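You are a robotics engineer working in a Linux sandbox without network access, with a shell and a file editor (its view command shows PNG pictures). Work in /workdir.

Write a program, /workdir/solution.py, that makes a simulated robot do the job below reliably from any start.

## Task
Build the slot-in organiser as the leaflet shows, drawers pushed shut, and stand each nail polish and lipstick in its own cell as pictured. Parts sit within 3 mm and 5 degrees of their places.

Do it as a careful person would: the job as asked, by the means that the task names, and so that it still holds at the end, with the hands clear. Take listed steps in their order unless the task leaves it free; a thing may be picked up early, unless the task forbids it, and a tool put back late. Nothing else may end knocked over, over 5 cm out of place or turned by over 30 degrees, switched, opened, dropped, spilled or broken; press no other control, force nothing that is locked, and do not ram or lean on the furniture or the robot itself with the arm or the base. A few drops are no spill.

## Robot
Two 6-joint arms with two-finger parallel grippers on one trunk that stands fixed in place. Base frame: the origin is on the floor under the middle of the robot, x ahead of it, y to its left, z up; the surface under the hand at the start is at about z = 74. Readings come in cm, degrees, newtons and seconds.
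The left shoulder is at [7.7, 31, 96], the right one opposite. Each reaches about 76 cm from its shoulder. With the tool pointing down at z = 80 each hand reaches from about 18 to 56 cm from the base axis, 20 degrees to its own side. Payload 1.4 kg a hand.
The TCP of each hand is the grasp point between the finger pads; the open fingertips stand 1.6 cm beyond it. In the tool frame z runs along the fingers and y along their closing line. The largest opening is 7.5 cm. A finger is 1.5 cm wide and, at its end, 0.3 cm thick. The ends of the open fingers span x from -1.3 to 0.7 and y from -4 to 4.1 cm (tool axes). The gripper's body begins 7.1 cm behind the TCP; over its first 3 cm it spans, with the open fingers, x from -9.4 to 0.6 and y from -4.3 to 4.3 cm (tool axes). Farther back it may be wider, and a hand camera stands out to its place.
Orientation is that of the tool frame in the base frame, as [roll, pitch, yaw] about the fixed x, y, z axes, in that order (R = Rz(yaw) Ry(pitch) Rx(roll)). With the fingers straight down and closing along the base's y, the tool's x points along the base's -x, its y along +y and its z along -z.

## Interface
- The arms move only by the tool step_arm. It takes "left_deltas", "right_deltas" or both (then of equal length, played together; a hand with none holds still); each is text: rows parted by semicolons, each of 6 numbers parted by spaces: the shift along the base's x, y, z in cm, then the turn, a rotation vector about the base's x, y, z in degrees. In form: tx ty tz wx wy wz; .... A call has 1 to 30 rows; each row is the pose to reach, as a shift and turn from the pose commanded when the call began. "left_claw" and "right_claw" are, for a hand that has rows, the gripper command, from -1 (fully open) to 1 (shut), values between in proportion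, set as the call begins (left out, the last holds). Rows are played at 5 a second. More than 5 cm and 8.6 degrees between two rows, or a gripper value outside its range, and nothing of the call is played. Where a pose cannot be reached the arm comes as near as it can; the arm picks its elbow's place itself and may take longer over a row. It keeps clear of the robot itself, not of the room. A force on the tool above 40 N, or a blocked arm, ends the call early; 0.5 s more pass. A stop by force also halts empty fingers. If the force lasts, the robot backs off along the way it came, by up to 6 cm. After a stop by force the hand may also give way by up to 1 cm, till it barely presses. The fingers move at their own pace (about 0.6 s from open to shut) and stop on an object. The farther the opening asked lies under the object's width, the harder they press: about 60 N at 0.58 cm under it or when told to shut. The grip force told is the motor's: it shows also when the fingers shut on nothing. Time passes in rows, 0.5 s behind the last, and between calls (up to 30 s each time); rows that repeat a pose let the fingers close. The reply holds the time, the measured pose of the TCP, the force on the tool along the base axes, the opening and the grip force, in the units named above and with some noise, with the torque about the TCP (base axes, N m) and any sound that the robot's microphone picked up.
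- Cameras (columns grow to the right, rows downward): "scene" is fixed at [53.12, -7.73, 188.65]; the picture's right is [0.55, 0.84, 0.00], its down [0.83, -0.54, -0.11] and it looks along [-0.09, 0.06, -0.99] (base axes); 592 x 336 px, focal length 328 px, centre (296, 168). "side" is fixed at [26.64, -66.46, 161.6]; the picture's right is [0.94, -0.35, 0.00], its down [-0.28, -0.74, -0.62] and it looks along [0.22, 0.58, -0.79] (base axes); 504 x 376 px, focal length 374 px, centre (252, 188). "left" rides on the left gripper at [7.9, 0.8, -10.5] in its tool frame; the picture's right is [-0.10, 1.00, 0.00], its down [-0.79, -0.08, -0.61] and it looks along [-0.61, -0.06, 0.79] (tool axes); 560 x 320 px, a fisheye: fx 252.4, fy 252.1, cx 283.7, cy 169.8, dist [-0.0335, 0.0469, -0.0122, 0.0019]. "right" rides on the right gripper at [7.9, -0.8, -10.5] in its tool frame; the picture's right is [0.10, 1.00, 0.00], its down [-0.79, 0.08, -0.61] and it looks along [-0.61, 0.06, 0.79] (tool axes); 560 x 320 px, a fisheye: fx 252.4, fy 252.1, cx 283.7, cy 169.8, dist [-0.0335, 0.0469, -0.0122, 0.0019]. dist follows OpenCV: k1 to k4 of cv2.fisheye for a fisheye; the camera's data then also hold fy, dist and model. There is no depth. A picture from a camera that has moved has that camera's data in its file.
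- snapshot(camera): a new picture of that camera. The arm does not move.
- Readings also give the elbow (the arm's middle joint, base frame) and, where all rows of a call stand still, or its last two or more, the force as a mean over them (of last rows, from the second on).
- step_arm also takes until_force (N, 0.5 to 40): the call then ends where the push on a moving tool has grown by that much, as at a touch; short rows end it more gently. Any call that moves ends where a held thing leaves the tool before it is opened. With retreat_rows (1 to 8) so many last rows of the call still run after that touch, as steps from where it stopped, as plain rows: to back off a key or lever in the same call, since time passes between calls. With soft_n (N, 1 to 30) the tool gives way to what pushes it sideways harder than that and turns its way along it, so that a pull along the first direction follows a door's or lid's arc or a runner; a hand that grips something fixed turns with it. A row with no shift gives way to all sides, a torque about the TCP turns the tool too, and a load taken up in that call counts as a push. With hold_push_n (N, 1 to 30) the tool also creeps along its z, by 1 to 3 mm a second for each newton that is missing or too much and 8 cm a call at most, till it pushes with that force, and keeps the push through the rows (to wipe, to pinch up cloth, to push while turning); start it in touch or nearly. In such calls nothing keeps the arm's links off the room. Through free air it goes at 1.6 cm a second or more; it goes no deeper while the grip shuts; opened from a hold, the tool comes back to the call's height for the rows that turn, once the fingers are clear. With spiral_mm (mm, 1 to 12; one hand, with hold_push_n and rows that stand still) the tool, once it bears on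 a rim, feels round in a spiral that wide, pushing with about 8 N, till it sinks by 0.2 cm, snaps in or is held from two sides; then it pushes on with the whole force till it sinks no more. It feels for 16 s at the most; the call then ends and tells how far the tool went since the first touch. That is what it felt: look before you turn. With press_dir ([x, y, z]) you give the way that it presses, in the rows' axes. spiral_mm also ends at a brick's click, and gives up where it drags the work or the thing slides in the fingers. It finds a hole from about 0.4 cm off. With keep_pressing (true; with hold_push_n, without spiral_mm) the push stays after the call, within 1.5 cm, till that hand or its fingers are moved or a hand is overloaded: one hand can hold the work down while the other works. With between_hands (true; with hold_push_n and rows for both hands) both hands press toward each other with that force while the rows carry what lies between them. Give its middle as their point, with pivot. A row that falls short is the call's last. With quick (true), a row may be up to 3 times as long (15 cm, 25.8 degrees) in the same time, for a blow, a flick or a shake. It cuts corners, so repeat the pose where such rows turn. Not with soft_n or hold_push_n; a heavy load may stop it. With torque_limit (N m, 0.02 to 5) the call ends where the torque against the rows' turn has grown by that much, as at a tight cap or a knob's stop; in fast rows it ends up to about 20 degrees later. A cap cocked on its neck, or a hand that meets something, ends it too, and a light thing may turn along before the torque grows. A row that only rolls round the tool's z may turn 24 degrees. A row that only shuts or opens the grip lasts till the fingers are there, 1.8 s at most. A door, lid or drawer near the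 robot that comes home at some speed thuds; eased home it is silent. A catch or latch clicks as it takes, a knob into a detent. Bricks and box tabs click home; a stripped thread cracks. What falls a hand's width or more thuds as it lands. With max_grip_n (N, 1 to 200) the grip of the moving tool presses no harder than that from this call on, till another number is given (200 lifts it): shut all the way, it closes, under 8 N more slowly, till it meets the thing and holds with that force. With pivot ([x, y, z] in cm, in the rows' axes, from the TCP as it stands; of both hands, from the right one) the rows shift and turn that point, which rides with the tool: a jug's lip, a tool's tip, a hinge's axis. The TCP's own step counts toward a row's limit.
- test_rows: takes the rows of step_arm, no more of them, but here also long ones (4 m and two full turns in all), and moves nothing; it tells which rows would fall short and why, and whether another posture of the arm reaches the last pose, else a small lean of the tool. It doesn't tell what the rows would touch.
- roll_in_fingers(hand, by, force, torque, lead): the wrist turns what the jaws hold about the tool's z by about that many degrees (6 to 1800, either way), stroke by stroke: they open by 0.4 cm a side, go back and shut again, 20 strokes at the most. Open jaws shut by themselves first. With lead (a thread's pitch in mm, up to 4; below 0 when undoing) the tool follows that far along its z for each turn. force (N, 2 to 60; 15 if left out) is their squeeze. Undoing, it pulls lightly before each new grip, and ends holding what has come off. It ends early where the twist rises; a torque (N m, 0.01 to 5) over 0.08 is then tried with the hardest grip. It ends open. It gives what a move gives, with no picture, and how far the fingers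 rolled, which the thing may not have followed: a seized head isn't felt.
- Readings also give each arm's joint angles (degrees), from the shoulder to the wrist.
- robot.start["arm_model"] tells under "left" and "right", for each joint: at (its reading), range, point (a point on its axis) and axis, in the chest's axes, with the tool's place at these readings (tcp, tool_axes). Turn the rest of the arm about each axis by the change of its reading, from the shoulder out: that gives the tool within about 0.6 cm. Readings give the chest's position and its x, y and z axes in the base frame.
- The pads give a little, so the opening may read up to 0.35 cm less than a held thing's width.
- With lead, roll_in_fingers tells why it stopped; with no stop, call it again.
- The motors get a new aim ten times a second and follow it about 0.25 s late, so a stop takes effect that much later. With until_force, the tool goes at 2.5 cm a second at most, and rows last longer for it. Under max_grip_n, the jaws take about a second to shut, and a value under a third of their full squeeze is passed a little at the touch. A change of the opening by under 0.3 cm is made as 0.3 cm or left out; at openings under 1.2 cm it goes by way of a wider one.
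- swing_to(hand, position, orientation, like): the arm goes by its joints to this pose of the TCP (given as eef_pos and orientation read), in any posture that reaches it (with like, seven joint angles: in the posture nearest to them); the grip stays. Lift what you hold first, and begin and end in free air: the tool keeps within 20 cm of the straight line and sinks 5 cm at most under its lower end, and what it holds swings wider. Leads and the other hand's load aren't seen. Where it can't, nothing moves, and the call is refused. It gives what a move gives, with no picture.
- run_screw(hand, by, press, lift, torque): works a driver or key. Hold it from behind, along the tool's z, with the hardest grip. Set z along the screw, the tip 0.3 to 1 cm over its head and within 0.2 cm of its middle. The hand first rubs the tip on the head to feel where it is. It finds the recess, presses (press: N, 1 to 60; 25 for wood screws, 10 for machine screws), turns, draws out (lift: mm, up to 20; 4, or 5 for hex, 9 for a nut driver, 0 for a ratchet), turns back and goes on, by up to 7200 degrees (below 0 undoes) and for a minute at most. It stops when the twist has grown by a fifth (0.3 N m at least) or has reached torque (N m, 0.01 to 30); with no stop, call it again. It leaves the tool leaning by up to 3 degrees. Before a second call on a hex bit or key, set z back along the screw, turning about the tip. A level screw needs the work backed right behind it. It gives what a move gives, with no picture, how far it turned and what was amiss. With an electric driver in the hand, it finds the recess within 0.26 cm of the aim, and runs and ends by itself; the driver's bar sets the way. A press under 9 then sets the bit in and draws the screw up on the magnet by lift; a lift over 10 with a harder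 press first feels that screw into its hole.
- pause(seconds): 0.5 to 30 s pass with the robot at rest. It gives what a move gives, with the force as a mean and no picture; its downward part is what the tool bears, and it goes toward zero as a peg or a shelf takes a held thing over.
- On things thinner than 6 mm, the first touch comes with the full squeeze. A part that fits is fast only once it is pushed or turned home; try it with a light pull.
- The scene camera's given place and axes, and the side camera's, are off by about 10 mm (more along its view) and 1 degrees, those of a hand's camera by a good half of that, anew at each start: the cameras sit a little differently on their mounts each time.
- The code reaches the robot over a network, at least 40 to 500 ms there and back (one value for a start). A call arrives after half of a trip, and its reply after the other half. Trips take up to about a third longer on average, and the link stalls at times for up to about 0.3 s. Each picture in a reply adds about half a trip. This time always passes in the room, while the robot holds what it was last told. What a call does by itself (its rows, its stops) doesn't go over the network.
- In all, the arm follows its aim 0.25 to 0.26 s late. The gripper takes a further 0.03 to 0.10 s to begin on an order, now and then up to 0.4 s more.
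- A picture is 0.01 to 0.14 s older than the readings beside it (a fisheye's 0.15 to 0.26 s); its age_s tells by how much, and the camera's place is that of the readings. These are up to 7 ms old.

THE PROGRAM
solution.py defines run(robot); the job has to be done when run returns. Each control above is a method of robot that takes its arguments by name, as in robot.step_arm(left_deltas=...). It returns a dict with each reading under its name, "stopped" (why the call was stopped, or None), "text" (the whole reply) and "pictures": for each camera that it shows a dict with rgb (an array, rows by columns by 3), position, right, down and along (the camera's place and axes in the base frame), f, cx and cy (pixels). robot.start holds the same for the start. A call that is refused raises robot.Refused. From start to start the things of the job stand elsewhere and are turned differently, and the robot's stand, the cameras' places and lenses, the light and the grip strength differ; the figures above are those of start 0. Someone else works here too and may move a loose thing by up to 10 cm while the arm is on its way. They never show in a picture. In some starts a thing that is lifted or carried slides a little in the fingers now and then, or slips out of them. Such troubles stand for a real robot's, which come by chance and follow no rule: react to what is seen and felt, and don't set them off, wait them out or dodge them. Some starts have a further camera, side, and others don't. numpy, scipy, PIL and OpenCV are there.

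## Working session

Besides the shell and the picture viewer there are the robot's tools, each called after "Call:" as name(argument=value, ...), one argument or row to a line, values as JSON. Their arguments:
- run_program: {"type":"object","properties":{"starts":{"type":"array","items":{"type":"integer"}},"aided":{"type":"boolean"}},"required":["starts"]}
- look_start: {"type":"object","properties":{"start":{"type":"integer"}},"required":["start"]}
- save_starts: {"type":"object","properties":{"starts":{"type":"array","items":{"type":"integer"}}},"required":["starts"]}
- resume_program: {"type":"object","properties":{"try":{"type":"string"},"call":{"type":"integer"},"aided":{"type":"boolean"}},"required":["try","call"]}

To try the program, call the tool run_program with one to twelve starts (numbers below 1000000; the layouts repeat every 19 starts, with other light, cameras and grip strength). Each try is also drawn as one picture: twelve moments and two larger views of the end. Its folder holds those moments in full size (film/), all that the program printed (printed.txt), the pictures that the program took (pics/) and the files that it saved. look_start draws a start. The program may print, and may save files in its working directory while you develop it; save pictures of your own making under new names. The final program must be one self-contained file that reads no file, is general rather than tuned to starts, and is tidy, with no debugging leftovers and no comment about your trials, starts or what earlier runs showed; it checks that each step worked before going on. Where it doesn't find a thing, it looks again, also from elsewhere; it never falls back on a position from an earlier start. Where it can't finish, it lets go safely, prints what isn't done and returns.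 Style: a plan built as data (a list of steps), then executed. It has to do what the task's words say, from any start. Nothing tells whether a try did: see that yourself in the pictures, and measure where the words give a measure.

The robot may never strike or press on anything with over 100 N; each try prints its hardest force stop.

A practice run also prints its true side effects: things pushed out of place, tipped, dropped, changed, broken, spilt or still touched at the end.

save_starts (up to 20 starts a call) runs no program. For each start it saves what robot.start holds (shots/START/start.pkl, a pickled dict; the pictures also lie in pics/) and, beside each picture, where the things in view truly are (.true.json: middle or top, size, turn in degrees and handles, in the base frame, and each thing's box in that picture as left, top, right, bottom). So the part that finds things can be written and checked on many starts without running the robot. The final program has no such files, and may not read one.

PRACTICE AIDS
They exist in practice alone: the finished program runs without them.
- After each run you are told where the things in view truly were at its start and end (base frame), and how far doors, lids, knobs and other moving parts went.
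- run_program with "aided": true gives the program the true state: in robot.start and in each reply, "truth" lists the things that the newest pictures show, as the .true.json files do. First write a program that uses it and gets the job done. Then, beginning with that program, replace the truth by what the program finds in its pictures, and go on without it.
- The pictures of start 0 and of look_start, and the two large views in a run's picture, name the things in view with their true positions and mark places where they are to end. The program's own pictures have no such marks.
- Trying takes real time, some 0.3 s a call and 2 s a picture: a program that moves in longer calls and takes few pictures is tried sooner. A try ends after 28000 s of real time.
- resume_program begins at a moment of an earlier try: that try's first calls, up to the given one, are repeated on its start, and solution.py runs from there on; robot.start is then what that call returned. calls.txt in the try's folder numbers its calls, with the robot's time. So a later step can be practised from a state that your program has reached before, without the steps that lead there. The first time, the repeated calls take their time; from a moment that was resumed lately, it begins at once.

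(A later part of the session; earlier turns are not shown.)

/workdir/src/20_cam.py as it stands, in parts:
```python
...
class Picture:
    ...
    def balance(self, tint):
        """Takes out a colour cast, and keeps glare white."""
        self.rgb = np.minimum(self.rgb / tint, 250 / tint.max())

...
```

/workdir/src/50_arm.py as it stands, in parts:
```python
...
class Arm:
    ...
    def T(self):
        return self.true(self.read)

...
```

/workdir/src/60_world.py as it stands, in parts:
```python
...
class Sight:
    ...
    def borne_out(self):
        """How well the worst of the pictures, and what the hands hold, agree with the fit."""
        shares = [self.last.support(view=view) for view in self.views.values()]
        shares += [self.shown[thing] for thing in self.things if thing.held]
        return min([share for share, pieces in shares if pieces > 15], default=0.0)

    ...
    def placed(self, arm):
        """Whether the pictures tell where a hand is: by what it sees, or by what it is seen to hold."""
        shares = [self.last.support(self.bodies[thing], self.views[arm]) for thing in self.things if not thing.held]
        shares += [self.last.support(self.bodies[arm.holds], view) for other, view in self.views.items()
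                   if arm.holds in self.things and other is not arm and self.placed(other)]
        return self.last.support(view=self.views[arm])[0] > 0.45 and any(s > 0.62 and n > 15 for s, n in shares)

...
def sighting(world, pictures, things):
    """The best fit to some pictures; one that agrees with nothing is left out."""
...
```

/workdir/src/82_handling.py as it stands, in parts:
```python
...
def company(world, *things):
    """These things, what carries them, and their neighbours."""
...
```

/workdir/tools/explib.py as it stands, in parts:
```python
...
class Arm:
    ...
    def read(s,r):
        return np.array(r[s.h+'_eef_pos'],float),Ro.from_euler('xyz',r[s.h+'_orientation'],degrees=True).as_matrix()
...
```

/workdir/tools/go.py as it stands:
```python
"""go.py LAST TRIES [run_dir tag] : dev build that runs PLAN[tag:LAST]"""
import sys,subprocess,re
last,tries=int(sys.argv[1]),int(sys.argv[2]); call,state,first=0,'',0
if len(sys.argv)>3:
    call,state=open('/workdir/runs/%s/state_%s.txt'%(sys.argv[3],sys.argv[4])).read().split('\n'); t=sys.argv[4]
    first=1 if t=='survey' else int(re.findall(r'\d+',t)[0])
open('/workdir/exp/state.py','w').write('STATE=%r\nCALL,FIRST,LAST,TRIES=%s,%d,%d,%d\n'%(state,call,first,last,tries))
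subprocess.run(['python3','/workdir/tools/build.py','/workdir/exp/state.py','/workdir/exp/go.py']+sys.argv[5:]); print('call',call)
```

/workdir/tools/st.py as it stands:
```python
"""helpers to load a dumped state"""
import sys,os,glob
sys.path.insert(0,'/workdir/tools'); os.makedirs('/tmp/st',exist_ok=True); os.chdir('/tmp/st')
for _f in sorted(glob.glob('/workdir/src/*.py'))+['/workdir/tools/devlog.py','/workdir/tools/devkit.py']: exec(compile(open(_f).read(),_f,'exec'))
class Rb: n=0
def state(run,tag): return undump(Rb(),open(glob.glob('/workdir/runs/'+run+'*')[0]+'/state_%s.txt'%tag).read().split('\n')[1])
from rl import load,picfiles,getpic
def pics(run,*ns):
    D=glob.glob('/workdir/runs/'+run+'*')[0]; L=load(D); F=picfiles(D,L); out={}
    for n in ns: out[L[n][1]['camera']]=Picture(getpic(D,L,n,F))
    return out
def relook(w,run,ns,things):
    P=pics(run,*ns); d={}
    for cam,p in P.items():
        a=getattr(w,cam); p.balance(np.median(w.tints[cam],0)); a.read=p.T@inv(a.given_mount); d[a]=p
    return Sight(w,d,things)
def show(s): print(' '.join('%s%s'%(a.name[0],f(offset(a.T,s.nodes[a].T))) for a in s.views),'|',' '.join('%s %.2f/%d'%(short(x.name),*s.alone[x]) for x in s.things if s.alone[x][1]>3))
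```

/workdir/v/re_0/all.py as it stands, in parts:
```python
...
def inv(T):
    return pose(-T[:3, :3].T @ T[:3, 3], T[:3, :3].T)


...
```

```bash
cd /workdir && cat src/75_survey.py src/80_strokes.py src/82_handling.py
```

```text
# ----------------------------------------------------------------------------------------------
# Finding the things
# ----------------------------------------------------------------------------------------------

FOUND = 1.0


def stances(thing):
    """The ways in which a thing may rest, each with the yaws at which its outline differs."""
    if isinstance(thing.shape, Round):
        return [(np.eye(4), [0])]
    return [(np.eye(4), range(0, 90 if thing.shape is DRAWER else 180, 10))]


def top_points(thing):
    return apply(thing.T, corners(thing.shape.hull)[1::2] * (1.02, 1.02, 1.05))


def searching(world, picture, T, but=()):
    """A search in which the things already known are accounted for."""
    search = Search(world, picture, T)
    for thing in world.known() + world.fixtures:
        if thing not in but and thing.shape not in (TRAY, RACK):
            search.claim(thing)
    return search


def pick_out(search, thing, least=FOUND, **where):
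    """Looks for a thing in a picture, and takes over its pose if it shows well enough."""
    merit, T = search.find(thing, stances(thing), **where) or (0, None)
    if merit > least:
        thing.put(None, T, ROUGH)
        search.claim(thing)
    return merit > least


def alike(thing, T):
    """The poses at which a thing has the same outline as at T."""
    middle, steps = ((0, 0.79, 0), 90) if thing.shape is DRAWER else ((0, 0, 0), 180)
    return [T @ about(middle, (0, 0, angle)) for angle in range(0, 360, steps)]


def read_scene(world):
    """Finds the table, the trays, what else stands there and the parts in the fixed camera's picture."""
    picture = world.picture("scene", balance=True)
    search, rack, tray = Search(world, picture, picture.T), world["rack"], world["tray"]
    world.top = ConvexHull(search.table()).equations
    if not (pick_out(search, rack, 0.6) and pick_out(search, tray, 0.6)):
        raise Failed("the trays are not to be seen")
    if len(search.share("wood", rack)) > len(search.share("wood", tray)):
        rack.at, tray.at = tray.at, rack.at
    if np.sum(search.share("white", rack)[:, 1]) < 0:
        rack.at = rack.at @ turn(z=180)
    for name, (_, x, y) in RAILS.items():
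        world[name].put(rack, shift(x, y, TRAY_FLOOR), [0.3, 0.15, 0.03, 2.0, 0.2, 0.5])
    world.fixtures = search.fixtures()
    search = searching(world, picture, picture.T, but=[world[name] for name in RAILS])
    pick_out(search, world["deck"], near=tray.centre, within=20)
    for thing in world.things.values():
        if thing.at is None:
            pick_out(search, thing)


def inspect(world, thing, height=52):
    """Looks at a thing whose place is roughly known with a hand's camera, and finds where and which way round it
    stands. Gives the search in that picture, or None if the thing does not show there."""
    far, before = 22 + 0.4 * np.ptp(thing.shape.hull, axis=0).max(), thing.at
    arm = look_from(world, [arm for arm in world.arms if not arm.holds], top_points(thing), far=far, height=height,
                    across=thing.T[:3, 1] if thing.shape is DECK else None)
    picture, riders = world.hand_picture(arm, balance=True), [other for other in world.known() if other.on is thing]
    search = Search(world, picture, arm.T @ arm.mount)
    for other in world.known():
        if other is not thing and other.shape is thing.shape:
            search.claim(other)
    ways = [(np.eye(4), yaw_of(before) + np.arange(-20, 21, 5))] if riders else stances(thing)
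    found, sights = search.find(thing, ways, near=thing.centre, within=14), []
    for T in [before] + [min(alike(thing, T), key=lambda each: apart(each, before)[1]) for T in (found or ())[1:]]:
        thing.put(None, T, ROUGH)
        sight = sighting(world, {arm: picture}, [thing] + riders)
        sights.append((sight.last.support()[0], T, sight))
    _, thing.at, sight = max(sights, key=lambda each: each[0])
    if thing.shape in (BASE, DECK, DRAWER) and not riders:
        search, poses = Search(world, picture, sight.views[arm].T), alike(thing, sight.nodes[thing].T)
        marks = np.array([search.facing(thing, T) for T in poses])
        if marks.max() < 0.08 and np.sort(marks)[-2] > -0.08:
            thing.at = before
            return None
        sight.nodes[thing].T = thing.at = poses[np.argmax(marks)]
    earlier = min(alike(thing, before), key=lambda each: apart(each, thing.at)[1])
    if (np.array(apart(earlier, thing.at)) < (5, 10)).all():
        thing.put(None, earlier, ROUGH / (1, 1, 1, 1, 1, 4))
    if not sight.settle().settle().adopt().sure(thing):
        thing.put(None, before, ROUGH)
        return None
    return searching(world, picture, arm.T @ arm.mount)


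def survey(world):
    """Sets up the cameras and finds every part."""
    for arm in world.arms:
        if not world.calibrate(arm, [(arm.lens, arm.opening)]):
            world.calibrate(arm, [(world.picture(arm.name), arm.opening)])
        world.move(arm, by_joints(arm, [arm.T, arm.links(REST)[0]]), 3.0, 7.0)
    read_scene(world)
    seen, shifts = [], []
    for thing in map(world.things.get, ["rack", "deck", "base"] + DRAWERS):
        before = thing.centre
        search = inspect(world, thing) or inspect(world, thing, 35) or inspect(world, thing, 70)
        if not search:
            raise Failed(f"the {thing.name} is not where it was seen")
        seen.append(thing)
        shifts.append((thing.centre - before + world.scene_shift) * (1, 1, 0))
        change, world.scene_shift = np.median(shifts, 0) - world.scene_shift, np.median(shifts, 0)
        world.top[:, 2] -= world.top[:, :2] @ change[:2]
        for other in world.known() + world.fixtures:
            if other not in seen and other.on is None:
                other.at = pose(change) @ other.at
        for other in world.things.values():
            if other.at is None and pick_out(search, other):
                seen.append(other)
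    missing = [thing.name for thing in world.things.values() if thing.at is None]
    if missing:
        raise Failed("not found: " + ", ".join(missing))


# ----------------------------------------------------------------------------------------------
# How each part is worked into its place. Poses, pushes (N) and spots are in the axes of that place.
# ----------------------------------------------------------------------------------------------

# The part goes to a pose and pushes there at one of its spots, while it is shaken by so much along and about its
# axes; afterwards that spot has to lie under a height. The first stroke of each list is in free air.
Stroke = collections.namedtuple("Stroke", "at push spot rows shake under",
                                defaults=((0, 0, 0), (0, 0, 0), 5, (0, 0, 0, 0, 0, 0), np.inf))


def back_panel_strokes(end, face):
    """A lower corner finds the groove, slides to its end, and the rest of the edge follows it down."""
    corner = np.array([10.1 * end, 0.3 * face, 0])
    tilted, pitched = about(corner, (-6 * face, 4 * end, 0)), about(corner, (0, 4 * end, 0))
    return [Stroke(shift(-0.45 * end, -0.3 * face, 1.5) @ tilted),
            Stroke(shift(-0.45 * end, -0.3 * face, 0.7) @ tilted, (0, 0, -1.2), corner),
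            Stroke(shift(-0.45 * end, 0.15 * face, 0.4) @ tilted, (0, 0.8 * face, -1.2), corner, 8),
            Stroke(shift(-0.2 * end, 0, 0.1) @ pitched, (0.8 * end, 0, -1.2), corner, 6, under=0.55),
            Stroke(shift(0.1 * end, 0, 0) @ about(corner, (0, 2.6 * end, 0)), (1.0 * end, 0, -1.5), corner, 6),
            Stroke(shift(0.1 * end, 0, 0), (1.0 * end, 0, -3), (0, 0, 0), 12, (0, 0, 0, 2, 0, 1)),
            Stroke(np.eye(4), (0, 0, -5), (0, 0, 0), 10, (0.1, 0, 0, 1, 0, 0.5))]


def side_panel_strokes(end, face):
    """The panel's body finds the back panel's slot, sinks to its floor, and slides forward till its own slot drops
    over the back panel."""
    joint = np.array([GROOVE_Y - SIDE_Y, 0, 0])
    edge = np.array([2.6, 0.3 * face, 0])
    rolled, pitched = about(edge, (-6 * face, 0, 0)), about(joint, (0, 8, 0))
    return [Stroke(shift(1.0, -0.3 * face, 6.7) @ rolled),
            Stroke(shift(1.0, -0.3 * face, 6.0) @ rolled, (0, 0, -1.0), edge),
            Stroke(shift(1.0, 0.15 * face, 5.8) @ rolled, (0, 1.2 * face, -1.0), edge, 8),
            Stroke(shift(1.0, 0, 5.3), (0, 0, -1.0), edge, 10, (0, 0.15, 0, 1.5, 0, 1), under=5.7),
            Stroke(shift(0.9, 0, 2.9) @ pitched, (0, 0, -0.8), joint, 8, under=3.4),
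            Stroke(shift(-0.35, 0, 2.8) @ pitched, (-0.8, 0, -0.8), joint, 14),
            Stroke(shift(0, 0, 2.3), (0, 0, -1.0), joint, 14, (0.1, 0.15, 0, 1.5, 0, 0), under=2.7),
            Stroke(shift(0, 0, 0.7), (0, 0, -1.2), (0, 0, 0), 10, (0, 0, 0, 1, 1, 0), under=1.3),
            Stroke(np.eye(4), (0, 0, -1.2), (0, 0, 0), 24, (0.15, 0, 0, 1, 1, 2.5)),
            Stroke(np.eye(4), (0, 0, -5), (0, 0, 0), 8, (0, 0, 0, 0.7, 0.7, 0.5))]


def deck_strokes(end, face):
    """The front tips of the side panels find their grooves one after the other, and the grooves' ends; then the
    deck comes down on the back panel."""
    tip, front = np.array([GROOVE_X * end, -4.4, 0]), np.array([0, -4.4, 0])
    tilted, pitched = about(tip, (4, 4 * end, 0)), about(front, (4, 0, 0))
    return [Stroke(shift(0.3 * end, -0.5, 1.3) @ tilted),
            Stroke(shift(0.3 * end, -0.5, 0.45) @ tilted, (0, 0, -1.2), tip),
            Stroke(shift(-0.25 * end, -0.5, 0.3) @ tilted, (-1.2 * end, 0, -1.2), tip, 10),
            Stroke(shift(0, -0.5, 0.15) @ pitched, (0, 0, -1.5), front, 20, (0.2, 0, 0, 0, 0, 0)),
            Stroke(shift(0, 0.1, 0.1) @ pitched, (0, 1.2, -1.2), front, 10),
            Stroke(np.eye(4), (0, 0.5, -2), (0, 2, 0), 24, (0, 0.2, 0, 0, 0, 0.7)),
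            Stroke(np.eye(4), (0, 0, -5), (0, 1, 0), 10, (0.1, 0.1, 0, 1, 0.7, 0.4))]


def long_divider_strokes(end, face):
    """One end dips into the well and finds its notch from inside; then the other end is shaken into its own."""
    tip = np.array([8.85 * end, 0, 0])
    pitched = about(tip, (0, 6 * end, 0))
    return [Stroke(shift(-0.8 * end, 0, 3.0) @ pitched),
            Stroke(shift(-0.8 * end, 0, 1.4) @ pitched),
            Stroke(shift(0.05 * end, 0, 1.4) @ pitched, (1.2 * end, 0, 0), tip + UP, 20, (0, 0.3, 0, 0, 0, 0)),
            Stroke(shift(0.05 * end, 0, 1.4), (1.5 * end, 0, -1), tip, 24, (0, 0, 0, 0, 0, 2)),
            Stroke(np.eye(4), (0, 0, -1.5), (0, 0, 0), 10, (0, 0, 0, 2, 1, 0.5)),
            Stroke(np.eye(4), (0, 0, -5), (0, 0, 0), 6)]


def short_divider_strokes(end, face):
    """The divider's body finds the long divider's slot; one end dips and finds its notch, and the other follows."""
    edge, tip = np.array([0.9 * end, 0.2 * face, 0]), np.array([4.15 * end, 0, 0])
    rolled, pitched = about(edge, (-7 * face, 0, 0)), about(edge, (0, 8 * end, 0))
    return [Stroke(shift(-0.9 * end, -0.2 * face, 3.7) @ rolled),
            Stroke(shift(-0.9 * end, -0.2 * face, 2.9) @ rolled, (0, 0, -1.2), edge),
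            Stroke(shift(-0.9 * end, 0.15 * face, 2.7) @ rolled, (0, 1.2 * face, -1.2), edge, 8),
            Stroke(shift(-0.9 * end, 0, 2.1) @ pitched, (0, 0, -1.2), edge, 10, (0, 0.15, 0, 1.5, 0, 1), under=2.7),
            Stroke(shift(0, 0, 2.1) @ pitched, (1.2 * end, 0, 0), tip + UP, 20, (0, 0, 0, 0, 0, 3)),
            Stroke(shift(0, 0, 1.3), (1.0 * end, 0, -1.2), (0, 0, 0), 14, (0, 0, 0, 1.5, 0, 1.5)),
            Stroke(shift(0, 0, 0.5), (0, 0, -1.2), (0, 0, 0), 16, (0.2, 0, 0, 1.5, 1.5, 0)),
            Stroke(np.eye(4), (0, 0, -5), (0, 0, 0), 8, (0, 0, 0, 1, 1, 1))]


def drawer_strokes(end, face):
    """The drawer's rear edge is set on the base's lip, and the drawer slides in as far as the fingers allow."""
    heel = np.array([0, 4.9, 0])
    raised = about(heel, (6, 0, 0))
    return [Stroke(shift(0, -11, 0.6)),
            Stroke(shift(0, -8.85, 0.5) @ raised, rows=9),
            Stroke(shift(0, -8.9, -0.05) @ raised, (0, 0, -0.8), heel),
            Stroke(shift(0, -8.6, -0.05), (0, 0.5, -0.8), heel),
            Stroke(shift(0, -7.4, -0.05), (0, 0.7, -0.5), heel, 18, (0.25, 0, 0, 0, 0, 0)),
            Stroke(shift(0, -3.2, 0), (0, 0.5, 0), heel, 14, (0, 0, 0, 0, 0, 1))]


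def bottle_strokes(end, face):
    return [Stroke(shift(z=3.8)), Stroke(shift(z=0.3), rows=8), Stroke(np.eye(4), (0, 0, -1))]


STROKES = {BACK: back_panel_strokes, SIDE: side_panel_strokes, DECK: deck_strokes, LONG: long_divider_strokes,
           SHORT: short_divider_strokes, DRAWER: drawer_strokes,
           **{SHAPES[name]: bottle_strokes for name in POLISHES + LIPSTICKS}}


def variants(shape):
    """The lists of strokes for a part, with either end and either face leading."""
    sided = isinstance(shape, Solid) and shape is not DRAWER
    return [STROKES[shape](*signs) for signs in itertools.product((1, -1)[:1 + sided], repeat=2)]


def courses(shape):
    return [[stroke.at for stroke in strokes] for strokes in variants(shape)]


def stations(shape):
    """A rough course: where a part is, untilted, at the first and at the last of its strokes."""
    strokes = STROKES[shape](0, 0)
    return [[pose(strokes[0].at[:3, 3]), strokes[-1].at]]


def place_on_base(name):
    parent, at = PLACES[name]
    return at if parent == "base" else place_on_base(parent) @ at


# ----------------------------------------------------------------------------------------------
# Taking, dragging and setting down
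# ----------------------------------------------------------------------------------------------


class Lost(Failed):
    """A thing is not where it was taken to be."""

    def __init__(self, thing):
        super().__init__(f"the {thing.name} is not where it was")
        self.thing = thing


def company(world, *things):
    """These things, what carries them, and their neighbours."""
    group = list(things) + world.near(things[-1].centre, 7)
    for thing in group:
        if isinstance(thing.on, Thing):
            group.append(thing.on)
    return list(dict.fromkeys(group))


def behold(world, arms, *things):
    """Looks at things and their neighbours; the things have to show."""
    sight = world.look(arms, company(world, *things)).adopt()
    for thing in reversed(things):
        if not sight.sure(thing, pieces=8):
            raise Lost(thing)
    return sight


def reach_for(world, arm, thing, grip, push=(0, 0, 0), shut=0.0):
    """Brings the open fingers round a thing, to a grip given in its axes, and shuts them."""
    ways = GRASPS[thing.shape]
    top = thing.shape.hull[1, 2] if thing.shape is not RACK else TRAY_FLOOR + 3 * (world["middle divider"].on is thing)
    depth = (max(top, 1.3) - apply(grip, TIP * UP)[2] + 0.5) / -grip[2, 2] + 0.3
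    travel(world, arm, arm.within_reach(shift(z=1.5) @ thing.T @ grip @ shift(z=-depth - 2.5)))
    thing.spread = np.maximum(thing.spread, STANDING * (thing.on is None))
    behold(world, [arm], thing)
    world.grip(arm, ways.opening)
    for _ in range(3):
        world.glide(arm, [thing.T @ grip @ shift(z=-depth)])
        behold(world, [arm], thing)
        if apart(arm.T, thing.T @ grip @ shift(z=-depth))[0] < 0.6:
            break
    world.move(arm, [thing.T @ grip], 0.6, push=push, spot=TIP * UP)
    before = arm.T
    world.grip(arm, shut)
    if not -0.35 < arm.opening - ways.width < 0.35:
        world.grip(arm, ways.opening)
        world.move(arm, [arm.T @ shift(z=-depth - 1)])
        raise Failed(f"the fingers did not shut on the {thing.name}")
    return before


def pick(world, thing, hold):
    """Takes a thing and lifts it clear of what it stood on."""
    arm, ways = hold.arm, GRASPS[thing.shape]
    grip = hold.take @ ways.taken[hold.index, hold.slant]
    miss = offset(thing.T @ grip, reach_for(world, arm, thing, grip)) * (1, 0, 1, 0, 1, 0)
    thing.put(arm, inv(ways.held[hold.index] @ step(miss)), IN_HAND, pose(ways.points[hold.index]))
    arm.holds = thing
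    world.move(arm, [pose(0.9 * (thing.T[:3, 2] + UP)) @ arm.T], 0.5)


def let_go(world, arm, on, spread):
    """Opens the fingers round what they hold, which now rests on something, and draws them back."""
    thing, ways = arm.holds, GRASPS[arm.holds.shape]
    rests, arm.holds = thing.T, None
    thing.put(on, rests if on is None else inv(on.T) @ rests, spread)
    world.relax(arm)
    world.grip(arm, ways.width + 1.2)
    world.move(arm, [shift(z=0.7) @ arm.T @ shift(z=-3.3)], 0.8)


def parking_spots(world, thing):
    """Free places on the table for a thing, with their costs."""
    yaws = range(0, 360, 30) if thing.shape is DRAWER else [0]
    spots = np.array([(x, y, TABLE + 1) for x in np.arange(26, 60, 2.5) for y in np.arange(-66, 66, 2.5)])
    size = 6.0 if thing.shape is DRAWER else 1.6
    balls = np.c_[spots, np.full(len(spots), size)]
    gap = np.min([gaps_to_boxes(balls, other.T, other.shape.hull[None]) + 2.5 * (other.shape in (TRAY, RACK))
                  for other in world.known() + world.fixtures if other is not thing], 0)
    gap = np.minimum(gap, gaps_to_balls(balls, world.kept_free) + 2.5) if len(world.kept_free) else gap
    free = (gap > 3.2) & (world.on_table(spots) > size + 2)
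    costs = 12 / gap + 0.04 * np.linalg.norm(spots - thing.centre, axis=1)
    return (np.array([flat(x, y, TABLE, yaw) for x, y, _ in spots[free] for yaw in yaws]),
            np.repeat(costs[free], len(yaws)))


def park(world, thing):
    """Sets a bottle or a drawer down at a free place from which it can be taken to where it belongs."""
    ways, (spots, costs), lifted = GRASPS[thing.shape], parking_spots(world, thing), [[shift(z=2), np.eye(4)]]
    goal = world.site @ place_on_base(thing.name)
    there = {arm: giving(arm, thing.shape, spots, lifted).min(1) + ways.costs for arm in world.arms}
    now = np.min([(there[arm] + taking(arm, thing.shape, thing.T).min((0, 2))).min(1) for arm in world.arms], 0)
    later = np.min([(there[arm] + giving(arm, thing.shape, goal, stations(thing.shape)).min(0)).min(1)
                    for arm in world.arms], 0)
    costs = costs + now + np.minimum(later, 8 + 0.2 * np.linalg.norm(spots[:, :3, 3] - goal[:3, 3], axis=1))
    for k in np.argsort(costs)[:min(8, np.isfinite(costs).sum())]:
        hold = choose(world, thing, spots[k], lifted)
        if hold:
            pick(world, thing, hold)
            return set_down(world, hold.arm, spots[k] @ hold.give)
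    raise Failed(f"no free place for the {thing.name}")


def set_down(world, arm, T):
    thing = arm.holds
    travel(world, arm, shift(z=2) @ T @ inv(thing.at))
    world.look([arm], company(world, thing)).adopt()
    world.move(arm, [shift(z=0.4) @ T @ inv(thing.at)], 0.6)
    world.move(arm, [T @ inv(thing.at)], 0.15, push=-1.5 * UP)
    let_go(world, arm, None, ROUGH / 2)
    thing.at = flat(*thing.at[:2, 3], TABLE, yaw_of(thing.at))
    behold(world, [arm], thing)


def in_the_way(world, balls, margin=1.0):
    return [thing for thing in world.small() if gaps_to_boxes(balls, thing.T, thing.shape.hull[None]).min() < margin]


def clear(world, balls, but=()):
    """Parks the bottles and drawers that stand among some balls."""
    kept, world.kept_free = world.kept_free, np.vstack([world.kept_free, balls])
    try:
        for thing in in_the_way(world, balls):
            if thing not in but:
                park(world, thing)
    finally:
        world.kept_free = kept


def glide_path(start, goal, via=None, long_way=False):
    """Poses on the table from one to another: straight, or by a point at which all the turning is done."""
    angle = wrap(yaw_of(goal) - yaw_of(start))
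    angle -= long_way * math.copysign(360, angle)
    marks = [np.r_[start[:2, 3], 0], np.r_[goal[:2, 3], angle]]
    if via is not None:
        marks[1:1] = [np.r_[via, 0], np.r_[via, angle]]
    rows = [marks[0]]
    for a, b in zip(marks, marks[1:]):
        rows += list(np.linspace(a, b, math.ceil(np.linalg.norm((b - a) / (2.5, 2.5, 12))) + 1)[1:])
    return np.array([flat(x, y, TABLE, yaw_of(start) + yaw) for x, y, yaw in rows])


def drags(world, thing, path, crowded):
    """The cheapest series of grips that drag a thing along a path: their cost, and for each the arm, the grip and
    the poses."""
    ways, but = GRASPS[thing.shape], [thing, world["middle divider"]] + world.small()
    grips = ways.taken.reshape(-1, 4, 4)
    fixed = (ways.costs[:, None] + ways.slant_costs).ravel()
    poses = path[:, None] @ grips
    costs = np.array([strain(arm, poses, 1.5) + fixed for arm in world.arms])
    if crowded:
        costs[costs > np.sort(costs, axis=2)[:, :, 150:151]] = np.inf
        costs = np.array([crowding(world, each, shift(z=0.9) @ poses, ways.opening, but) for each in costs])
    plans = {len(path) - 1: (0.0, [])}
    for first in reversed(range(len(path) - 1)):
        worst, plans[first] = np.maximum.accumulate(costs[:, first:], axis=1), (np.inf, [])
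        for last in range(first + 1, len(path)):
            side, k = np.unravel_index(np.argmin(worst[:, last - first]), worst[:, 0].shape)
            cost = 3 + worst[side, last - first, k] + plans[last][0]
            if cost < plans[first][0]:
                plans[first] = (cost, [(world.arms[side], grips[k], path[first:last + 1])] + plans[last][1])
    return plans[0]


def drag(world, thing, arm, grip, path, pull):
    """Pinches a rib of a thing and slides it along a path, pulling with so many newtons."""
    riders = [other for other in world.small() if world.floor(other.centre) > TABLE and thing.shape is RACK
              and (np.abs(apply(inv(thing.T), other.centre)[:2]) < thing.shape.hull[1, :2]).all()]
    swept = [moved(T, thing.balls) for T in path]
    hand = np.vstack([moved(T @ grip @ shift(z=-back), hand_balls(OPEN / 2)) for T in path for back in (0, 3)])
    first = len(hand) // len(path)
    clear(world, np.vstack(swept + [hand]), but=set(riders) - set(in_the_way(world, hand[:first], 0.5)))
    riders = [other for other in riders if other.T[2, 3] > TABLE + 0.25]
    reach_for(world, arm, thing, grip, push=-3 * UP, shut=GRASPS[thing.shape].width - 0.22)
    before, held = thing.T, inv(arm.T) @ thing.T
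    way = pull * unit(path[-1][:3, 3] - path[0][:3, 3])
    try:
        world.move(arm, [T @ inv(held) for T in path[1:]], 0.9, 3.5, push=way - 3.5 * UP, spot=TIP * UP)
    finally:
        now = arm.T @ held
        thing.put(None, flat(*now[:2, 3], TABLE, yaw_of(now)), ROUGH / 2)
        for other in riders:
            other.put(None, thing.T @ inv(before) @ other.T, ROUGH / 2)
        world.relax(arm)
        world.grip(arm, GRASPS[thing.shape].opening)
        world.move(arm, [arm.within_reach(shift(z=1.5) @ arm.T @ shift(z=-4))])
    behold(world, [arm], thing)
```

```bash
cd /workdir && cat src/85_steps.py src/88_recover.py src/90_plan.py exp/go.py tools/devkit.py tools/devlog.py tools/build.py tools/log.sh tools/mock.py
```

```text
# ----------------------------------------------------------------------------------------------
# The steps of the job
# ----------------------------------------------------------------------------------------------

# Room for the organiser, and in front of it for the drawers to go in.
WORK_ROOM = np.array([(x, y, 2, 3.0) for x in np.linspace(-10, 10, 7) for y in np.linspace(-15, 5, 7)])


KNOB = (0, -5.2, 2.0)

# How far the lower corners of a part may be seen from their places: along x and y, and upward.
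LEEWAY = {**{shape: (0.35, 0.4, 0.3) for shape in (BACK, SIDE, DECK, LONG, SHORT)}, DRAWER: (0.6, 1, 0.6),
          **{SHAPES[name]: (0.9, 0.9, 0.7) for name in POLISHES + LIPSTICKS}}


def carrying(world, racks, sites, course_of):
    """The cost of carrying all the parts to their places, for each place of the rack and each of the organiser."""
    costs = 0
    for name in ["deck", *RAILS, *DRAWERS]:
        thing, ways = world[name], []
        starts = racks @ thing.at if thing.on is world["rack"] else thing.T[None]
        for arm in world.arms:
            take = taking(arm, thing.shape, starts).min((1, 3)) + GRASPS[thing.shape].costs
            give = giving(arm, thing.shape, sites @ place_on_base(name), course_of(thing.shape)).min(1)
            ways.append(((np.minimum(take, 6) if name in DRAWERS else take)[:, None] + give).min(-1))
        costs = costs + np.minimum(*ways)
    return costs


def choose_site(world):
    """Decides where the organiser is to stand and how far the rack is to be drawn near, so that every part can be
    carried straight to its place."""
    base, rack = world["base"], world["rack"]
    pulls = np.arange(0, 18, 1.5)
    racks = np.array([rack.T @ shift(y=-pull) for pull in pulls])
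    racks = racks[world.on_table(racks[:, :3, 3]) > 6]
    sites = np.array([flat(x, y, TABLE, yaw) for x in np.arange(33, 52, 1.5) for y in range(-28, 13, 2)
                      for yaw in range(-135, -44, 15)])
    rim = np.array([(x, y, 0.5, 0.1) for x in np.linspace(-10.7, 10.7, 7) for y in np.linspace(-5.8, 5.8, 4)])
    points = np.array([moved(T, rim) for T in sites])
    gap = np.min([gaps_to_boxes(points.reshape(-1, 4), T, hull[None]).reshape(len(sites), -1).min(1) for T, hull in
                  [(racks[-1], RACK.hull)] + [(other.T, other.shape.hull) for other in world.trays() + world.fixtures]], 0)
    free = (gap > 1.5) & (world.on_table(points).min(1) > 1.5)
    sites, costs = sites[free], 4 / gap[free] + np.where(pulls[:len(racks)], 2 + 0.2 * pulls[:len(racks)], 0)[:, None]
    costs = costs + [0.7 * len(in_the_way(world, moved(T, WORK_ROOM))) for T in sites]
    best = np.argsort((costs + carrying(world, racks, sites, stations)).min(0))[:40]
    sites = sites[best]
    costs = costs[:, best] + carrying(world, racks, sites, courses)
    if not np.isfinite(costs).any():
        raise Failed("there is no place for the organiser that the hands can reach")
    near, site = np.unravel_index(np.argmin(costs), costs.shape)
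    world.site, world.rack_home, world.rack_near = sites[site], rack.T, racks[near]
    swept = [moved(T, rack.balls) for T in racks[:near + 1]]
    world.kept_free = np.vstack([moved(world.site, WORK_ROOM)] + swept)


def slide(world, thing, goal, pull, vias=(None,)):
    """Drags a thing over the table to a goal."""
    fixed = [thing] + world.small() + [other for other in world.known() if other.on is thing]
    for _ in range(5):
        if (np.array(apart(thing.T, goal)) < (1.5, 6)).all():
            return
        paths = [glide_path(thing.T, goal, via, long_way) for via in vias for long_way in (False, True)[:len(vias)]]
        rooms = [world.room(shift(z=0.2) @ path, thing.balls + (0, 0, 0.5, 0), fixed) for path in paths]
        ranked = [(drags(world, thing, path, False)[0] + 0.1 * len(path) + 0.7 * len(in_the_way(
            world, np.vstack([moved(T, thing.balls) for T in path]))), k)
                  for k, (path, room) in enumerate(zip(paths, rooms)) if room.min() > min(0.6, room[0] - 0.2, room[-1] - 0.2)]
        plans = (drags(world, thing, paths[k], True) for _, k in sorted(ranked)[:6])
        plan = next((plan for cost, plan in plans if np.isfinite(cost)), None)
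        if not plan:
            raise Failed(f"the {thing.name} cannot be dragged to its place")
        drag(world, thing, *plan[0], pull)
    raise Failed(f"the {thing.name} does not follow the hand")


def set_base(world, base):
    """Drags the base to the site, and clears the room round it."""
    x, y = world.site[:2, 3]
    vias = [None, base.T[:2, 3]] + [(x + dx, y + dy) for dx in (0, 3, 7) for dy in (-5, 0, 5)]
    slide(world, base, world.site, 2.0, vias)
    world.site = base.T
    clear(world, moved(base.T, WORK_ROOM))


def draw_near(world, rack):
    slide(world, rack, world.rack_near, 5.5)


def put_back(world, rack):
    slide(world, rack, world.rack_home, 5.5)


def seat_of(world, thing):
    parent, at = PLACES[thing.name]
    return world[parent].T @ at


def fetch(world, thing):
    """Takes a thing in a grasp that also serves at its place; what hinders that is moved first."""
    for _ in range(4):
        hold = choose(world, thing, seat_of(world, thing), courses(thing.shape))
        if hold:
            return pick(world, thing, hold)
        hold = choose(world, thing, seat_of(world, thing), courses(thing.shape), but=world.small())
        if hold:
            ways = GRASPS[thing.shape]
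            poses = [thing.T @ hold.take @ ways.taken[hold.index, hold.slant],
                     seat_of(world, thing) @ hold.give @ ways.held[hold.index]]
            clear(world, np.vstack([moved(T, hand_balls(ways.opening)) for T in poses]), but=[thing])
        elif thing in world.small():
            park(world, thing)
        else:
            break
    raise Failed(f"the {thing.name} cannot be carried to its place")


def best_strokes(world, arm, thing):
    """The strokes and the turn of the held part that suit the arm and leave the most room."""
    ways, seat, choices = GRASPS[thing.shape], seat_of(world, thing), []
    for strokes, turned in itertools.product(variants(thing.shape), ways.turns):
        poses = np.array([seat @ stroke.at @ turned @ inv(thing.at) for stroke in strokes])
        cost = crowding(world, strain(arm, poses, margin=0.1), poses, ways.width + 1.2, [thing]).max()
        lever = np.linalg.norm(apply(turned, thing.pivot[:3, 3])[:2] - np.array(strokes[2].spot)[:2])
        choices.append((cost + 0.05 * lever, strokes, turned))
    choices = sorted((choice for choice in choices if np.isfinite(choice[0])), key=lambda choice: choice[0])
    if not choices:
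        raise Failed(f"the {thing.name} is held in a way that does not reach its place")
    choices = [choice for choice in choices if np.allclose(choice[2], choices[0][2])]
    thing.attempts += 1
    return choices[(thing.attempts - 1) % len(choices)][1:]


def work_in(world, arm, seat, turned, stroke):
    """Plays one stroke."""
    thing, shake, push = arm.holds, np.array(stroke.shake, float), np.array(stroke.push, float)
    to_tool = turned @ inv(thing.at)
    start = inv(seat) @ arm.true(arm.aim) @ inv(to_tool)
    rows = np.arange(1, stroke.rows + 1)
    lead = stroke.rows if not shake.any() else max(4, stroke.rows // 2)
    swings = shake * np.sin(2 * math.pi * rows[:, None] / (11, 9, 5, 5, 6, 12)) * ramp(stroke.rows - rows, 0, 2)[:, None]
    poses = [blend(start, stroke.at, min(1, row / lead)) @ about(stroke.spot, swing[3:]) @ pose(swing[:3])
             for row, swing in zip(rows, swings)]
    nudges = min(0.8, 0.5 * np.linalg.norm(push)) * unit(np.diff(swings[:, :3], axis=0, prepend=0).round(3))
    world.play(arm, [arm.reading(seat @ T @ to_tool) for T in poses], seat[:3, :3] @ push,
               apply(inv(to_tool), stroke.spot), rest=1, nudges=nudges @ seat[:3, :3].T)
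    spot = apply(inv(seat) @ thing.T @ inv(turned), stroke.spot)
    if spot[2] > stroke.under or np.linalg.norm(spot - apply(stroke.at, stroke.spot)) > 1.0:
        raise Failed(f"the {thing.name} did not slip in")


def watch(world, arm, thing, spare):
    """Brings the other hand's camera to bear on the held part and its place, if there is room for it."""
    other, across = world.other(arm), seat_of(world, thing)[:3, 1] if thing.name in RAILS else None
    points = np.vstack([top_points(thing), apply(seat_of(world, thing), corners(thing.shape.hull)[1::2] + 0.1 * UP)])
    try:
        return [arm, look_from(world, [other], points, far=24, height=40, across=across, spare=spare)]
    except NoWay:
        return [arm]


def misfit(thing, T):
    """How far a part is from a pose, in units of its leeway."""
    feet = corners(thing.shape.hull)[::2] * (isinstance(thing.shape, Solid))
    miss = apply(inv(T) @ thing.T, feet) - feet
    return (np.c_[np.abs(miss[:, :2]), miss[:, 2]] / LEEWAY[thing.shape]).max()


def fit_in(world, thing):
    """Fetches a part, works it into its place and lets go of it there."""
    parent, base = world[PLACES[thing.name][0]], world["base"]
    if not thing.held:
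        fetch(world, thing)
    arm = thing.on
    strokes, turned = best_strokes(world, arm, thing)

    def wanted(stroke):
        return seat_of(world, thing) @ stroke.at @ turned @ inv(thing.at)

    way_out = np.array([0, -1.0, 0]) if thing.shape is DRAWER else UP
    travel(world, arm, arm.within_reach(shift(z=0.4 + way_out[2]) @ wanted(strokes[0])))
    eyes = watch(world, arm, thing, [wanted(strokes[-1])])
    base.spread = np.maximum(base.spread, STANDING)
    behold(world, eyes, thing, parent)
    for _ in range(3):
        world.glide(arm, [wanted(strokes[0])], 0.5, 2)
        behold(world, eyes, thing, parent)
        if (np.array(apart(wanted(strokes[0]), arm.T)) < (0.25, 1.5)).all():
            break
    seat = seat_of(world, thing)
    try:
        for stroke in strokes[1:]:
            work_in(world, arm, seat, turned, stroke)
        base.spread = np.maximum(base.spread, STANDING)
        behold(world, eyes, thing, parent)
        if misfit(thing, seat_of(world, thing) @ strokes[-1].at @ turned) > 1:
            raise Failed(f"the {thing.name} did not go home")
    except Failed:
        if arm.holds:
            world.relax(arm)
            back = np.abs(way_out) * (strokes[0].at - inv(seat) @ thing.T)[:3, 3]
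            world.move(arm, [pose(seat[:3, :3] @ back) @ arm.T], 0.5)
        raise
    let_go(world, arm, parent, SEATED)
    thing.at = PLACES[thing.name][1] @ strokes[-1].at @ turned


def push_shut(world, drawer):
    """Pushes a drawer home by its knob, with the tips of the shut fingers."""
    base, ways = world["base"], []
    for arm, yaw, lean, slant in itertools.product(world.arms, (0, 180), range(-30, 31, 10), (22, 28, 34)):
        tips = grasp(KNOB, yaw, lean, -slant if yaw else slant)
        poses = np.array([drawer.T @ shift(y=-1.5) @ tips, seat_of(world, drawer) @ tips])
        cost = crowding(world, strain(arm, poses, 3), poses, 0.0, [drawer]).max()
        ways.append((cost + (lean / 18) ** 2 + 0.03 * apart(arm.T, poses[0])[0] + 0.01 * apart(arm.T, poses[0])[1], arm, tips))
    cost, arm, tips = min(ways, key=lambda way: way[0])
    if not np.isfinite(cost):
        raise Failed(f"the knob of the {drawer.name} is out of reach")
    travel(world, arm, arm.within_reach(drawer.T @ shift(0, -2.5, 4) @ tips))
    base.spread, drawer.spread = np.maximum(base.spread, STANDING), RUNNING
    behold(world, [arm], base)
    world.grip(arm, 0)
    for push in (0.5, 1.2, 2.0):
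        world.glide(arm, [drawer.T @ shift(y=-1.2) @ tips])
        world.look([arm], company(world, base, drawer)).adopt()
        seat = seat_of(world, drawer)
        world.move(arm, [seat @ shift(y=0.15) @ tips], 0.3, rest=4, push=push * seat[:3, 1], spot=TIP * UP)
        drawer.at, base.spread = PLACES[drawer.name][1], np.maximum(base.spread, STANDING)
        try:
            behold(world, [arm], base)
        finally:
            gap = max(0.0, -offset(seat_of(world, drawer), arm.T @ inv(tips))[1])
            world.move(arm, [seat @ shift(0, -2.5 - gap, 1) @ tips], 0.6)
        drawer.put(base, PLACES[drawer.name][1] @ shift(y=-gap), SEATED)
        if gap < 0.15:
            return
    raise Failed(f"the {drawer.name} does not shut")


# ----------------------------------------------------------------------------------------------
# Getting over troubles
# ----------------------------------------------------------------------------------------------


def regroup(world, trouble):
    """Brings what is known of the room up to date after a step has failed."""
    for arm in world.arms:
        if arm.holds and arm.opening < GRASPS[arm.holds.shape].width / 2:
            raise Failed("dropped")
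    if isinstance(trouble, Lost):
        thing = trouble.thing
        while isinstance(thing.on, Thing):
            thing = thing.on
        if thing.on is None:
            inspect(world, thing) or inspect(world, thing, 35)


# ----------------------------------------------------------------------------------------------
# The plan
# ----------------------------------------------------------------------------------------------

Step = collections.namedtuple("Step", "action things")
PLAN = [Step(survey, []),
        Step(choose_site, []),
        Step(set_base, ["base"]),
        Step(draw_near, ["rack"]),
        *[Step(fit_in, [name]) for name in ("back panel", "left side", "right side", "deck")],
        *[Step(action, [name]) for name in DRAWERS for action in (fit_in, push_shut)],
        *[Step(fit_in, [name]) for name in ("long divider", "left divider", "right divider", "middle divider")],
        Step(put_back, ["rack"]),
        *[Step(fit_in, [name]) for name in POLISHES + LIPSTICKS]]

def run(robot):
    import traceback
    robot=Logged(robot)
    if STATE: robot.n=CALL; w=undump(robot,STATE)
    else: w=World(robot)
    for k,s in list(enumerate(PLAN))[FIRST:LAST]:
        for attempt in range(TRIES):
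            dev('##',k,s.action.__name__,*s.things,attempt)
            try:
                if attempt: regroup(w,trouble)
                s.action(w,*map(w.things.get,s.things)); break
            except Failed as e:
                trouble=e
                print('FAILED',k,*s.things,'c%d'%robot.n,e); dev('FAILED',e); mark(w,'f%d_%d'%(k,attempt))
            except Exception: print(traceback.format_exc()[-700:]); return
        else: return
        mark(w,str(k+1))
    print('done to',LAST)

np.set_printoptions(precision=2,suppress=True,linewidth=190)
import time as _time, base64 as _b64, zlib as _zlib
_log=open('dev.txt','w')
def dev(*a):
    print(*a,file=_log,flush=True)
def overlay(fit,view,sc=2):
    im=cv2.resize(np.clip(view.what.rgb,0,255).astype(np.uint8)[:,:,::-1],None,fx=sc,fy=sc,interpolation=cv2.INTER_CUBIC)
    for e in fit.edges:
        if e.view is not view: continue
        d,s=e.nearest(0.8); px=view.what.project(apply(inv(view.T)@e.body.T,e.p))
        for q,dd,ss in zip(px,d,s):
            cv2.circle(im,tuple(np.rint(((q+.5)*sc-.5)*16).astype(int).tolist()),14,(0,200,0) if abs(dd)<1 and ss>.2 else (0,0,255),-1,cv2.LINE_AA,4)
    return im[::-1,::-1].copy() if view.what.fisheye else im
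def short(n): return ''.join(x[:3] for x in n.split())
def f(v,p=2): return '['+' '.join('%.*f'%(p if i<3 else 1,x) for i,x in enumerate(np.ravel(v)))+']'
_fit0=Sight.fit
def _fit(self):
    t=_time.process_time(); _fit0(self); t=_time.process_time()-t; n=self.world.robot.n
    try:
        cv2.imwrite('L%04d%s.jpg'%(n,'w'*(self.wider>1)),np.vstack([overlay(self.last,v) for v in self.views.values()]),[1,85])
    except Exception as e: dev('overlay',e)
    dev('  L%d%s %.1fs'%(n,'w'*(self.wider>1),t),' '.join('%s%s'%(a.name[0],f(offset(a.T,self.nodes[a].T))) for a in self.views),'|',' '.join('%s %.2f/%d'%(short(x.name),*self.alone[x]) for x in self.things if self.alone[x][1]>3),
        *[' grip'+f(offset(x.at,inv(self.nodes[x.on].T)@self.nodes[x].T)) for x in self.things if isinstance(x.on,Arm)])
    tr=truth_list(self.world.robot.last); out=[]
    for x in self.things[:2]:
        c=apply(self.nodes[x].T,x.middle); key=x.name.split()[-1].replace('side','side panel') if 'back' not in x.name else 'back'
        cand=[t for t in tr if key in t['name'] and 'centre' in t]
        if cand:
            t=min(cand,key=lambda t:np.linalg.norm(c-t['centre'])); T=self.nodes[x].T
            out.append('%s err%s yaw %.1f/%.0f tilt %.1f/%s'%(short(x.name),f(c-t['centre']),yaw_of(T),t.get('yaw',0),tilt_of(T),t.get('tilt')))
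    if out: dev('     truth',' '.join(out))
    return self
Sight.fit=_fit
_work0=work_in
def work_in(world,arm,seat,turned,stroke):
    x=arm.holds
    try: _work0(world,arm,seat,turned,stroke)
    finally:
        P=inv(seat)@x.T@inv(turned); dev('   stroke spot',f(apply(P,stroke.spot)-stroke.spot),'want',f(apply(stroke.at,stroke.spot)-stroke.spot),'rot',f(rotvec(P[:3,:3]),1),'want',f(rotvec(stroke.at[:3,:3]),1))
def truth_list(r):
    t=r.get('truth',[]); return t['things'] if isinstance(t,dict) else t
_send0=World._send
def _send(self,a,rows,claw):
    try: _send0(self,a,rows,claw)
    finally:
        r=self.robot.last
        extra=[l[:110] for l in r['text'].split('\n') if l and not l.startswith(('time_s','left_','right_','chest','left joints','right joints'))]
        dev('    c%d t%.0f %s n%d at%s off%s F%s w%.2f/%.0f'%(self.robot.n,r['time_s'],a.name[0],len(rows),f(a.read[:3,3],1),f(np.r_[a.read[:3,3]-a.aim[:3,3],rotvec(a.read[:3,:3]@a.aim[:3,:3].T)]),f(a.force,0),a.opening,a.squeeze),*extra)
World._send=_send
_find0=Search.find
def _find(self,thing,*a,**k):
    r=_find0(self,thing,*a,**k); dev('  find',thing.name,r and '%.2f %s yaw %.0f tilt %.0f'%(r[0],f(r[1][:3,3],1),yaw_of(r[1]),tilt_of(r[1]))); return r
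Search.find=_find
_facing0=Search.facing
def _facing(self,thing,T):
    r=_facing0(self,thing,T); dev('  facing',thing.name,'%.0f %.2f'%(yaw_of(T),r)); return r
Search.facing=_facing
def dump(w):
    nm=lambda x:x and x.name
    d=dict(things={x.name:{k:(nm(v) if k=='on' else v) for k,v in x.__dict__.items() if k not in('shape','balls','weight','middle')} for x in w.things.values()},
       arms={a.name:{k:(nm(v) if k=='holds' else v) for k,v in a.__dict__.items() if k!='lens'} for a in w.arms},
       fx=[(x.shape.boxes,x.at) for x in w.fixtures],rest={k:v for k,v in w.__dict__.items() if k not in('robot','left','right','arms','things','fixtures')})
    return _b64.b64encode(_zlib.compress(_pickle.dumps(d))).decode()
def undump(robot,s):
    d=_pickle.loads(_zlib.decompress(_b64.b64decode(s))); w=World.__new__(World); w.robot=robot; w.__dict__.update(d['rest'])
    w.things={n:Thing(n,sh) for n,sh in SHAPES.items()}; w.left,w.right=w.arms=[Arm.__new__(Arm),Arm.__new__(Arm)]
    by={**w.things,'left':w.left,'right':w.right,None:None}
    for n,v in d['things'].items(): w.things[n].__dict__.update(v,on=by[v['on']])
    for n,v in d['arms'].items(): by[n].__dict__.update(v,holds=by[v['holds']])
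    w.fixtures=[]
    for h,T in d['fx']: w.fixtures.append(Thing('fixture',Solid('white',list(np.reshape(h,(-1,2,3))),spacing=9))); w.fixtures[-1].put(None,T,np.zeros(6))
    return w
def mark(w,tag):
    open('state_%s.txt'%tag,'w').write('%d\n%s'%(w.robot.n,dump(w))); dev('== %s call %d cpu %.0f'%(tag,w.robot.n,_time.process_time()))

_misfit0=misfit
def misfit(thing,T):
    r=_misfit0(thing,T); dev('   misfit %.2f'%r,f(offset(T,thing.T))); return r
_learn0=Arm.learn
def _learn(self,true,cov):
    far=apart(self.seen_at,self.read); e=self.error; _learn0(self,true,cov)
    print(self.name[0],*np.r_[far,self.solve(self.read)[0],self.error,self.error-e].round(2),file=_errs,flush=True)
Arm.learn=_learn; _errs=open('errs.txt','w')


import pickle as _pickle, atexit as _atexit
class Logged:
    def __init__(self, robot):
        self._r = robot; self.start = robot.start; self.Refused = robot.Refused
        self._f = open('log.pkl', 'wb'); self.n = 0; self.last = robot.start
        self.put(('start', {}, robot.start))
    def put(self, x):
        _pickle.dump(x, self._f); self._f.flush()
    def __getattr__(self, name):
        f = getattr(self._r, name)
        def call(**kw):
            self.n += 1
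            r = f(**kw)
            self.last = r
            q = dict(r)
            q['pictures'] = {c: {k: v for k, v in p.items() if k != 'rgb'} for c, p in r.get('pictures', {}).items()}
            self.put((name, kw, q))
            return r
        return call
"""build.py [experiment.py]: joins src/*.py (and a dev script) into solution.py"""
import sys,glob
s=''.join(open(f).read() for f in sorted(glob.glob('/workdir/src/*.py')))
if len(sys.argv)>1:
    s+='\n\n'+open('/workdir/tools/devlog.py').read()+open('/workdir/tools/devkit.py').read()
    for f in sys.argv[1:]: s+='\n'+open(f).read()
compile(s,'solution.py','exec')
open('/workdir/solution.py','w').write(s); print(len(s.split('\n')),'lines')
#!/bin/bash
# log.sh run step [all] : the dev log of one step, without plain moves unless asked
d=$(ls -d /workdir/runs/$1*|head -1)
awk -v s="$2" '/^## /{on=($2==s)} on' $d/dev.txt | if [ -n "$3" ]; then cat; else grep -v '^    c[0-9]* .*/[0-9]*$'; fi | sed 's/ | \(\([a-z]* [0-9.]*\/[0-9]* *\)\{1,3\}\)\([a-z]* [0-9.]*\/[0-9]* *\)*/ | \1/' | cut -c1-200
"""mock.py state_file... : plays the plan with ideal kinematics and no pictures"""
import sys,os,time,traceback,glob
sys.path.insert(0,'/workdir/tools')
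os.makedirs('/tmp/mock%d'%os.getpid(),exist_ok=True)
files=[os.path.abspath(f) for f in sys.argv[1:] if not f.startswith('-')]; V='-v' in sys.argv
os.chdir('/tmp/mock%d'%os.getpid())
for _f in sorted(glob.glob('/workdir/src/*.py'))+['/workdir/tools/devlog.py','/workdir/tools/devkit.py']: exec(compile(open(_f).read(),_f,'exec'))
class Rb: n=0; t=0; pics=0
def play(self,arm,readings,push=(0,0,0),spot=(0,0,0),rest=0,claw=None,nudges=()):
    sl=arm.slack(np.array(readings)).min()
    if sl<-0.05: note('UNREACHABLE %.1f'%sl)
    for T in [arm.aim]+list(readings): pass
    gap=between_arms(self,arm,[arm.true(T) for T in readings[::2]]).min()
    if gap<4: note('ARMS %.1f'%gap)
    g=min(self.gaps(arm.balls(arm.true(T),arm.opening),[x for x in self.known() if x.name==getattr(self,'target',None)]).min() for T in readings)
    if g<0.05: note('HAND %.1f'%g)
    arm.aim=arm.read=readings[-1]; arm.joints=arm.solve(arm.read)[0]
    self.robot.n+=1; self.robot.t+=0.2*(len(readings)+rest)+0.8
def grip(self,arm,opening):
    arm.opening=opening or (GRASPS[self[self.target].shape].width if self.target else 0)
    if not opening and NOW[0]=='push_shut': arm.opening=0.0
class Seen:
    def adopt(s): return s
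    def sure(s,*a,**k): return True
def look(self,arms,things,**k):
    self.robot.pics+=len(arms); NOW[2]=max(NOW[2],len(arms)); return Seen()
World.play,World.grip,World.look=play,grip,look
_reach=reach_for
def reach_for(world,arm,thing,grip,**k):
    world.target=thing.name; note('%s:%s'%(arm.name[0],short(thing.name)),1); return _reach(world,arm,thing,grip,**k)
NOW=['',[],0]
def note(s,plain=0):
    if not plain: s='<%s@%s>'%(s,next(fr.name for fr in traceback.extract_stack()[::-1] if fr.name not in('note','play','move','glide','relax')))
    if s not in NOW[1] or plain: NOW[1].append(s)
for fn in files:
    w=undump(Rb(),open(fn).read().split('\n')[1]); out=[]; t0=time.process_time(); w.target=None
    for k,s in list(enumerate(PLAN))[1:]:
        NOW[:]=s.action.__name__,[],0; t=time.process_time()
        try: s.action(w,*map(w.things.get,s.things))
        except Failed as e: out.append('FAILED %d %s %s %s'%(k,s.things,NOW[1],e)); open('/workdir/v/mock_fail.txt','w').write('0\n'+dump(w)); break
        if s.action is choose_site: NOW[1].append('site(%.0f,%.0f|%.0f) pull %.1f'%(*w.site[:2,3],yaw_of(w.site),apart(w.rack_near,w.rack_home)[0]))
        if s.action is fit_in and NOW[2]<2: NOW[1].append('alone')
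        if V or any(x[0] in '<sa' for x in NOW[1]) or len(NOW[1])>1: out.append('%d:'%k+' '.join(NOW[1])+(' %.0fs'%(time.process_time()-t) if V else ''))
    print(fn.split('/')[-2],'calls',w.robot.n,'pics',w.robot.pics,'t %.0f cpu %.0f'%(w.robot.t,time.process_time()-t0),' | '.join(out),flush=True)
```

```bash
cd /workdir && sed -i 's/^class Rb: n=0/class Rb: n=0; last={}/' tools/st.py && cat > /tmp/t.py <<'E'
exec(open('/workdir/tools/st.py').read())
for tag,ns,nm in (('f5_0',[66,67],'left side'),('f6_1',[105,106],'right side')):
    w=state('020_start1',tag); P=pics('020_start1',*ns); d={}
    for cam,p in P.items():
        a=getattr(w,cam); p.balance(np.median(w.tints[cam],0)); a.read=p.T@inv(a.given_mount); d[a]=p
    s=sighting(w,d,company(w,w[nm],w['base'])); show(s); print([s.placed(a) for a in s.views], s.borne_out())
E
python3 /tmp/t.py; python3 tools/go.py 99 3
```

```text
l[-0.01 -0.02 -0.00 -0.0 0.1 0.0] r[0.37 2.33 0.10 -3.8 0.6 -4.0] | lefsid 0.90/89 bas 0.87/204 bacpan 0.93/127 rac 0.53/86 yelpol 0.68/63 purlip 0.69/49 rigdiv 0.91/17 oralip 0.99/49
[True, True] 0.79688041470095
l[-0.02 0.01 -0.02 0.0 0.0 -0.0] r[3.55 0.96 1.11 -1.0 4.2 -6.0] | rigsid 0.82/104 bas 0.99/162 bacpan 0.84/137 lefsid 0.89/46 rac 0.87/37 yelpol 0.62/120 purlip 0.81/31 rigdiv 0.65/3
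[True, True] 0.8239192423665427
2487 lines
call 0
```

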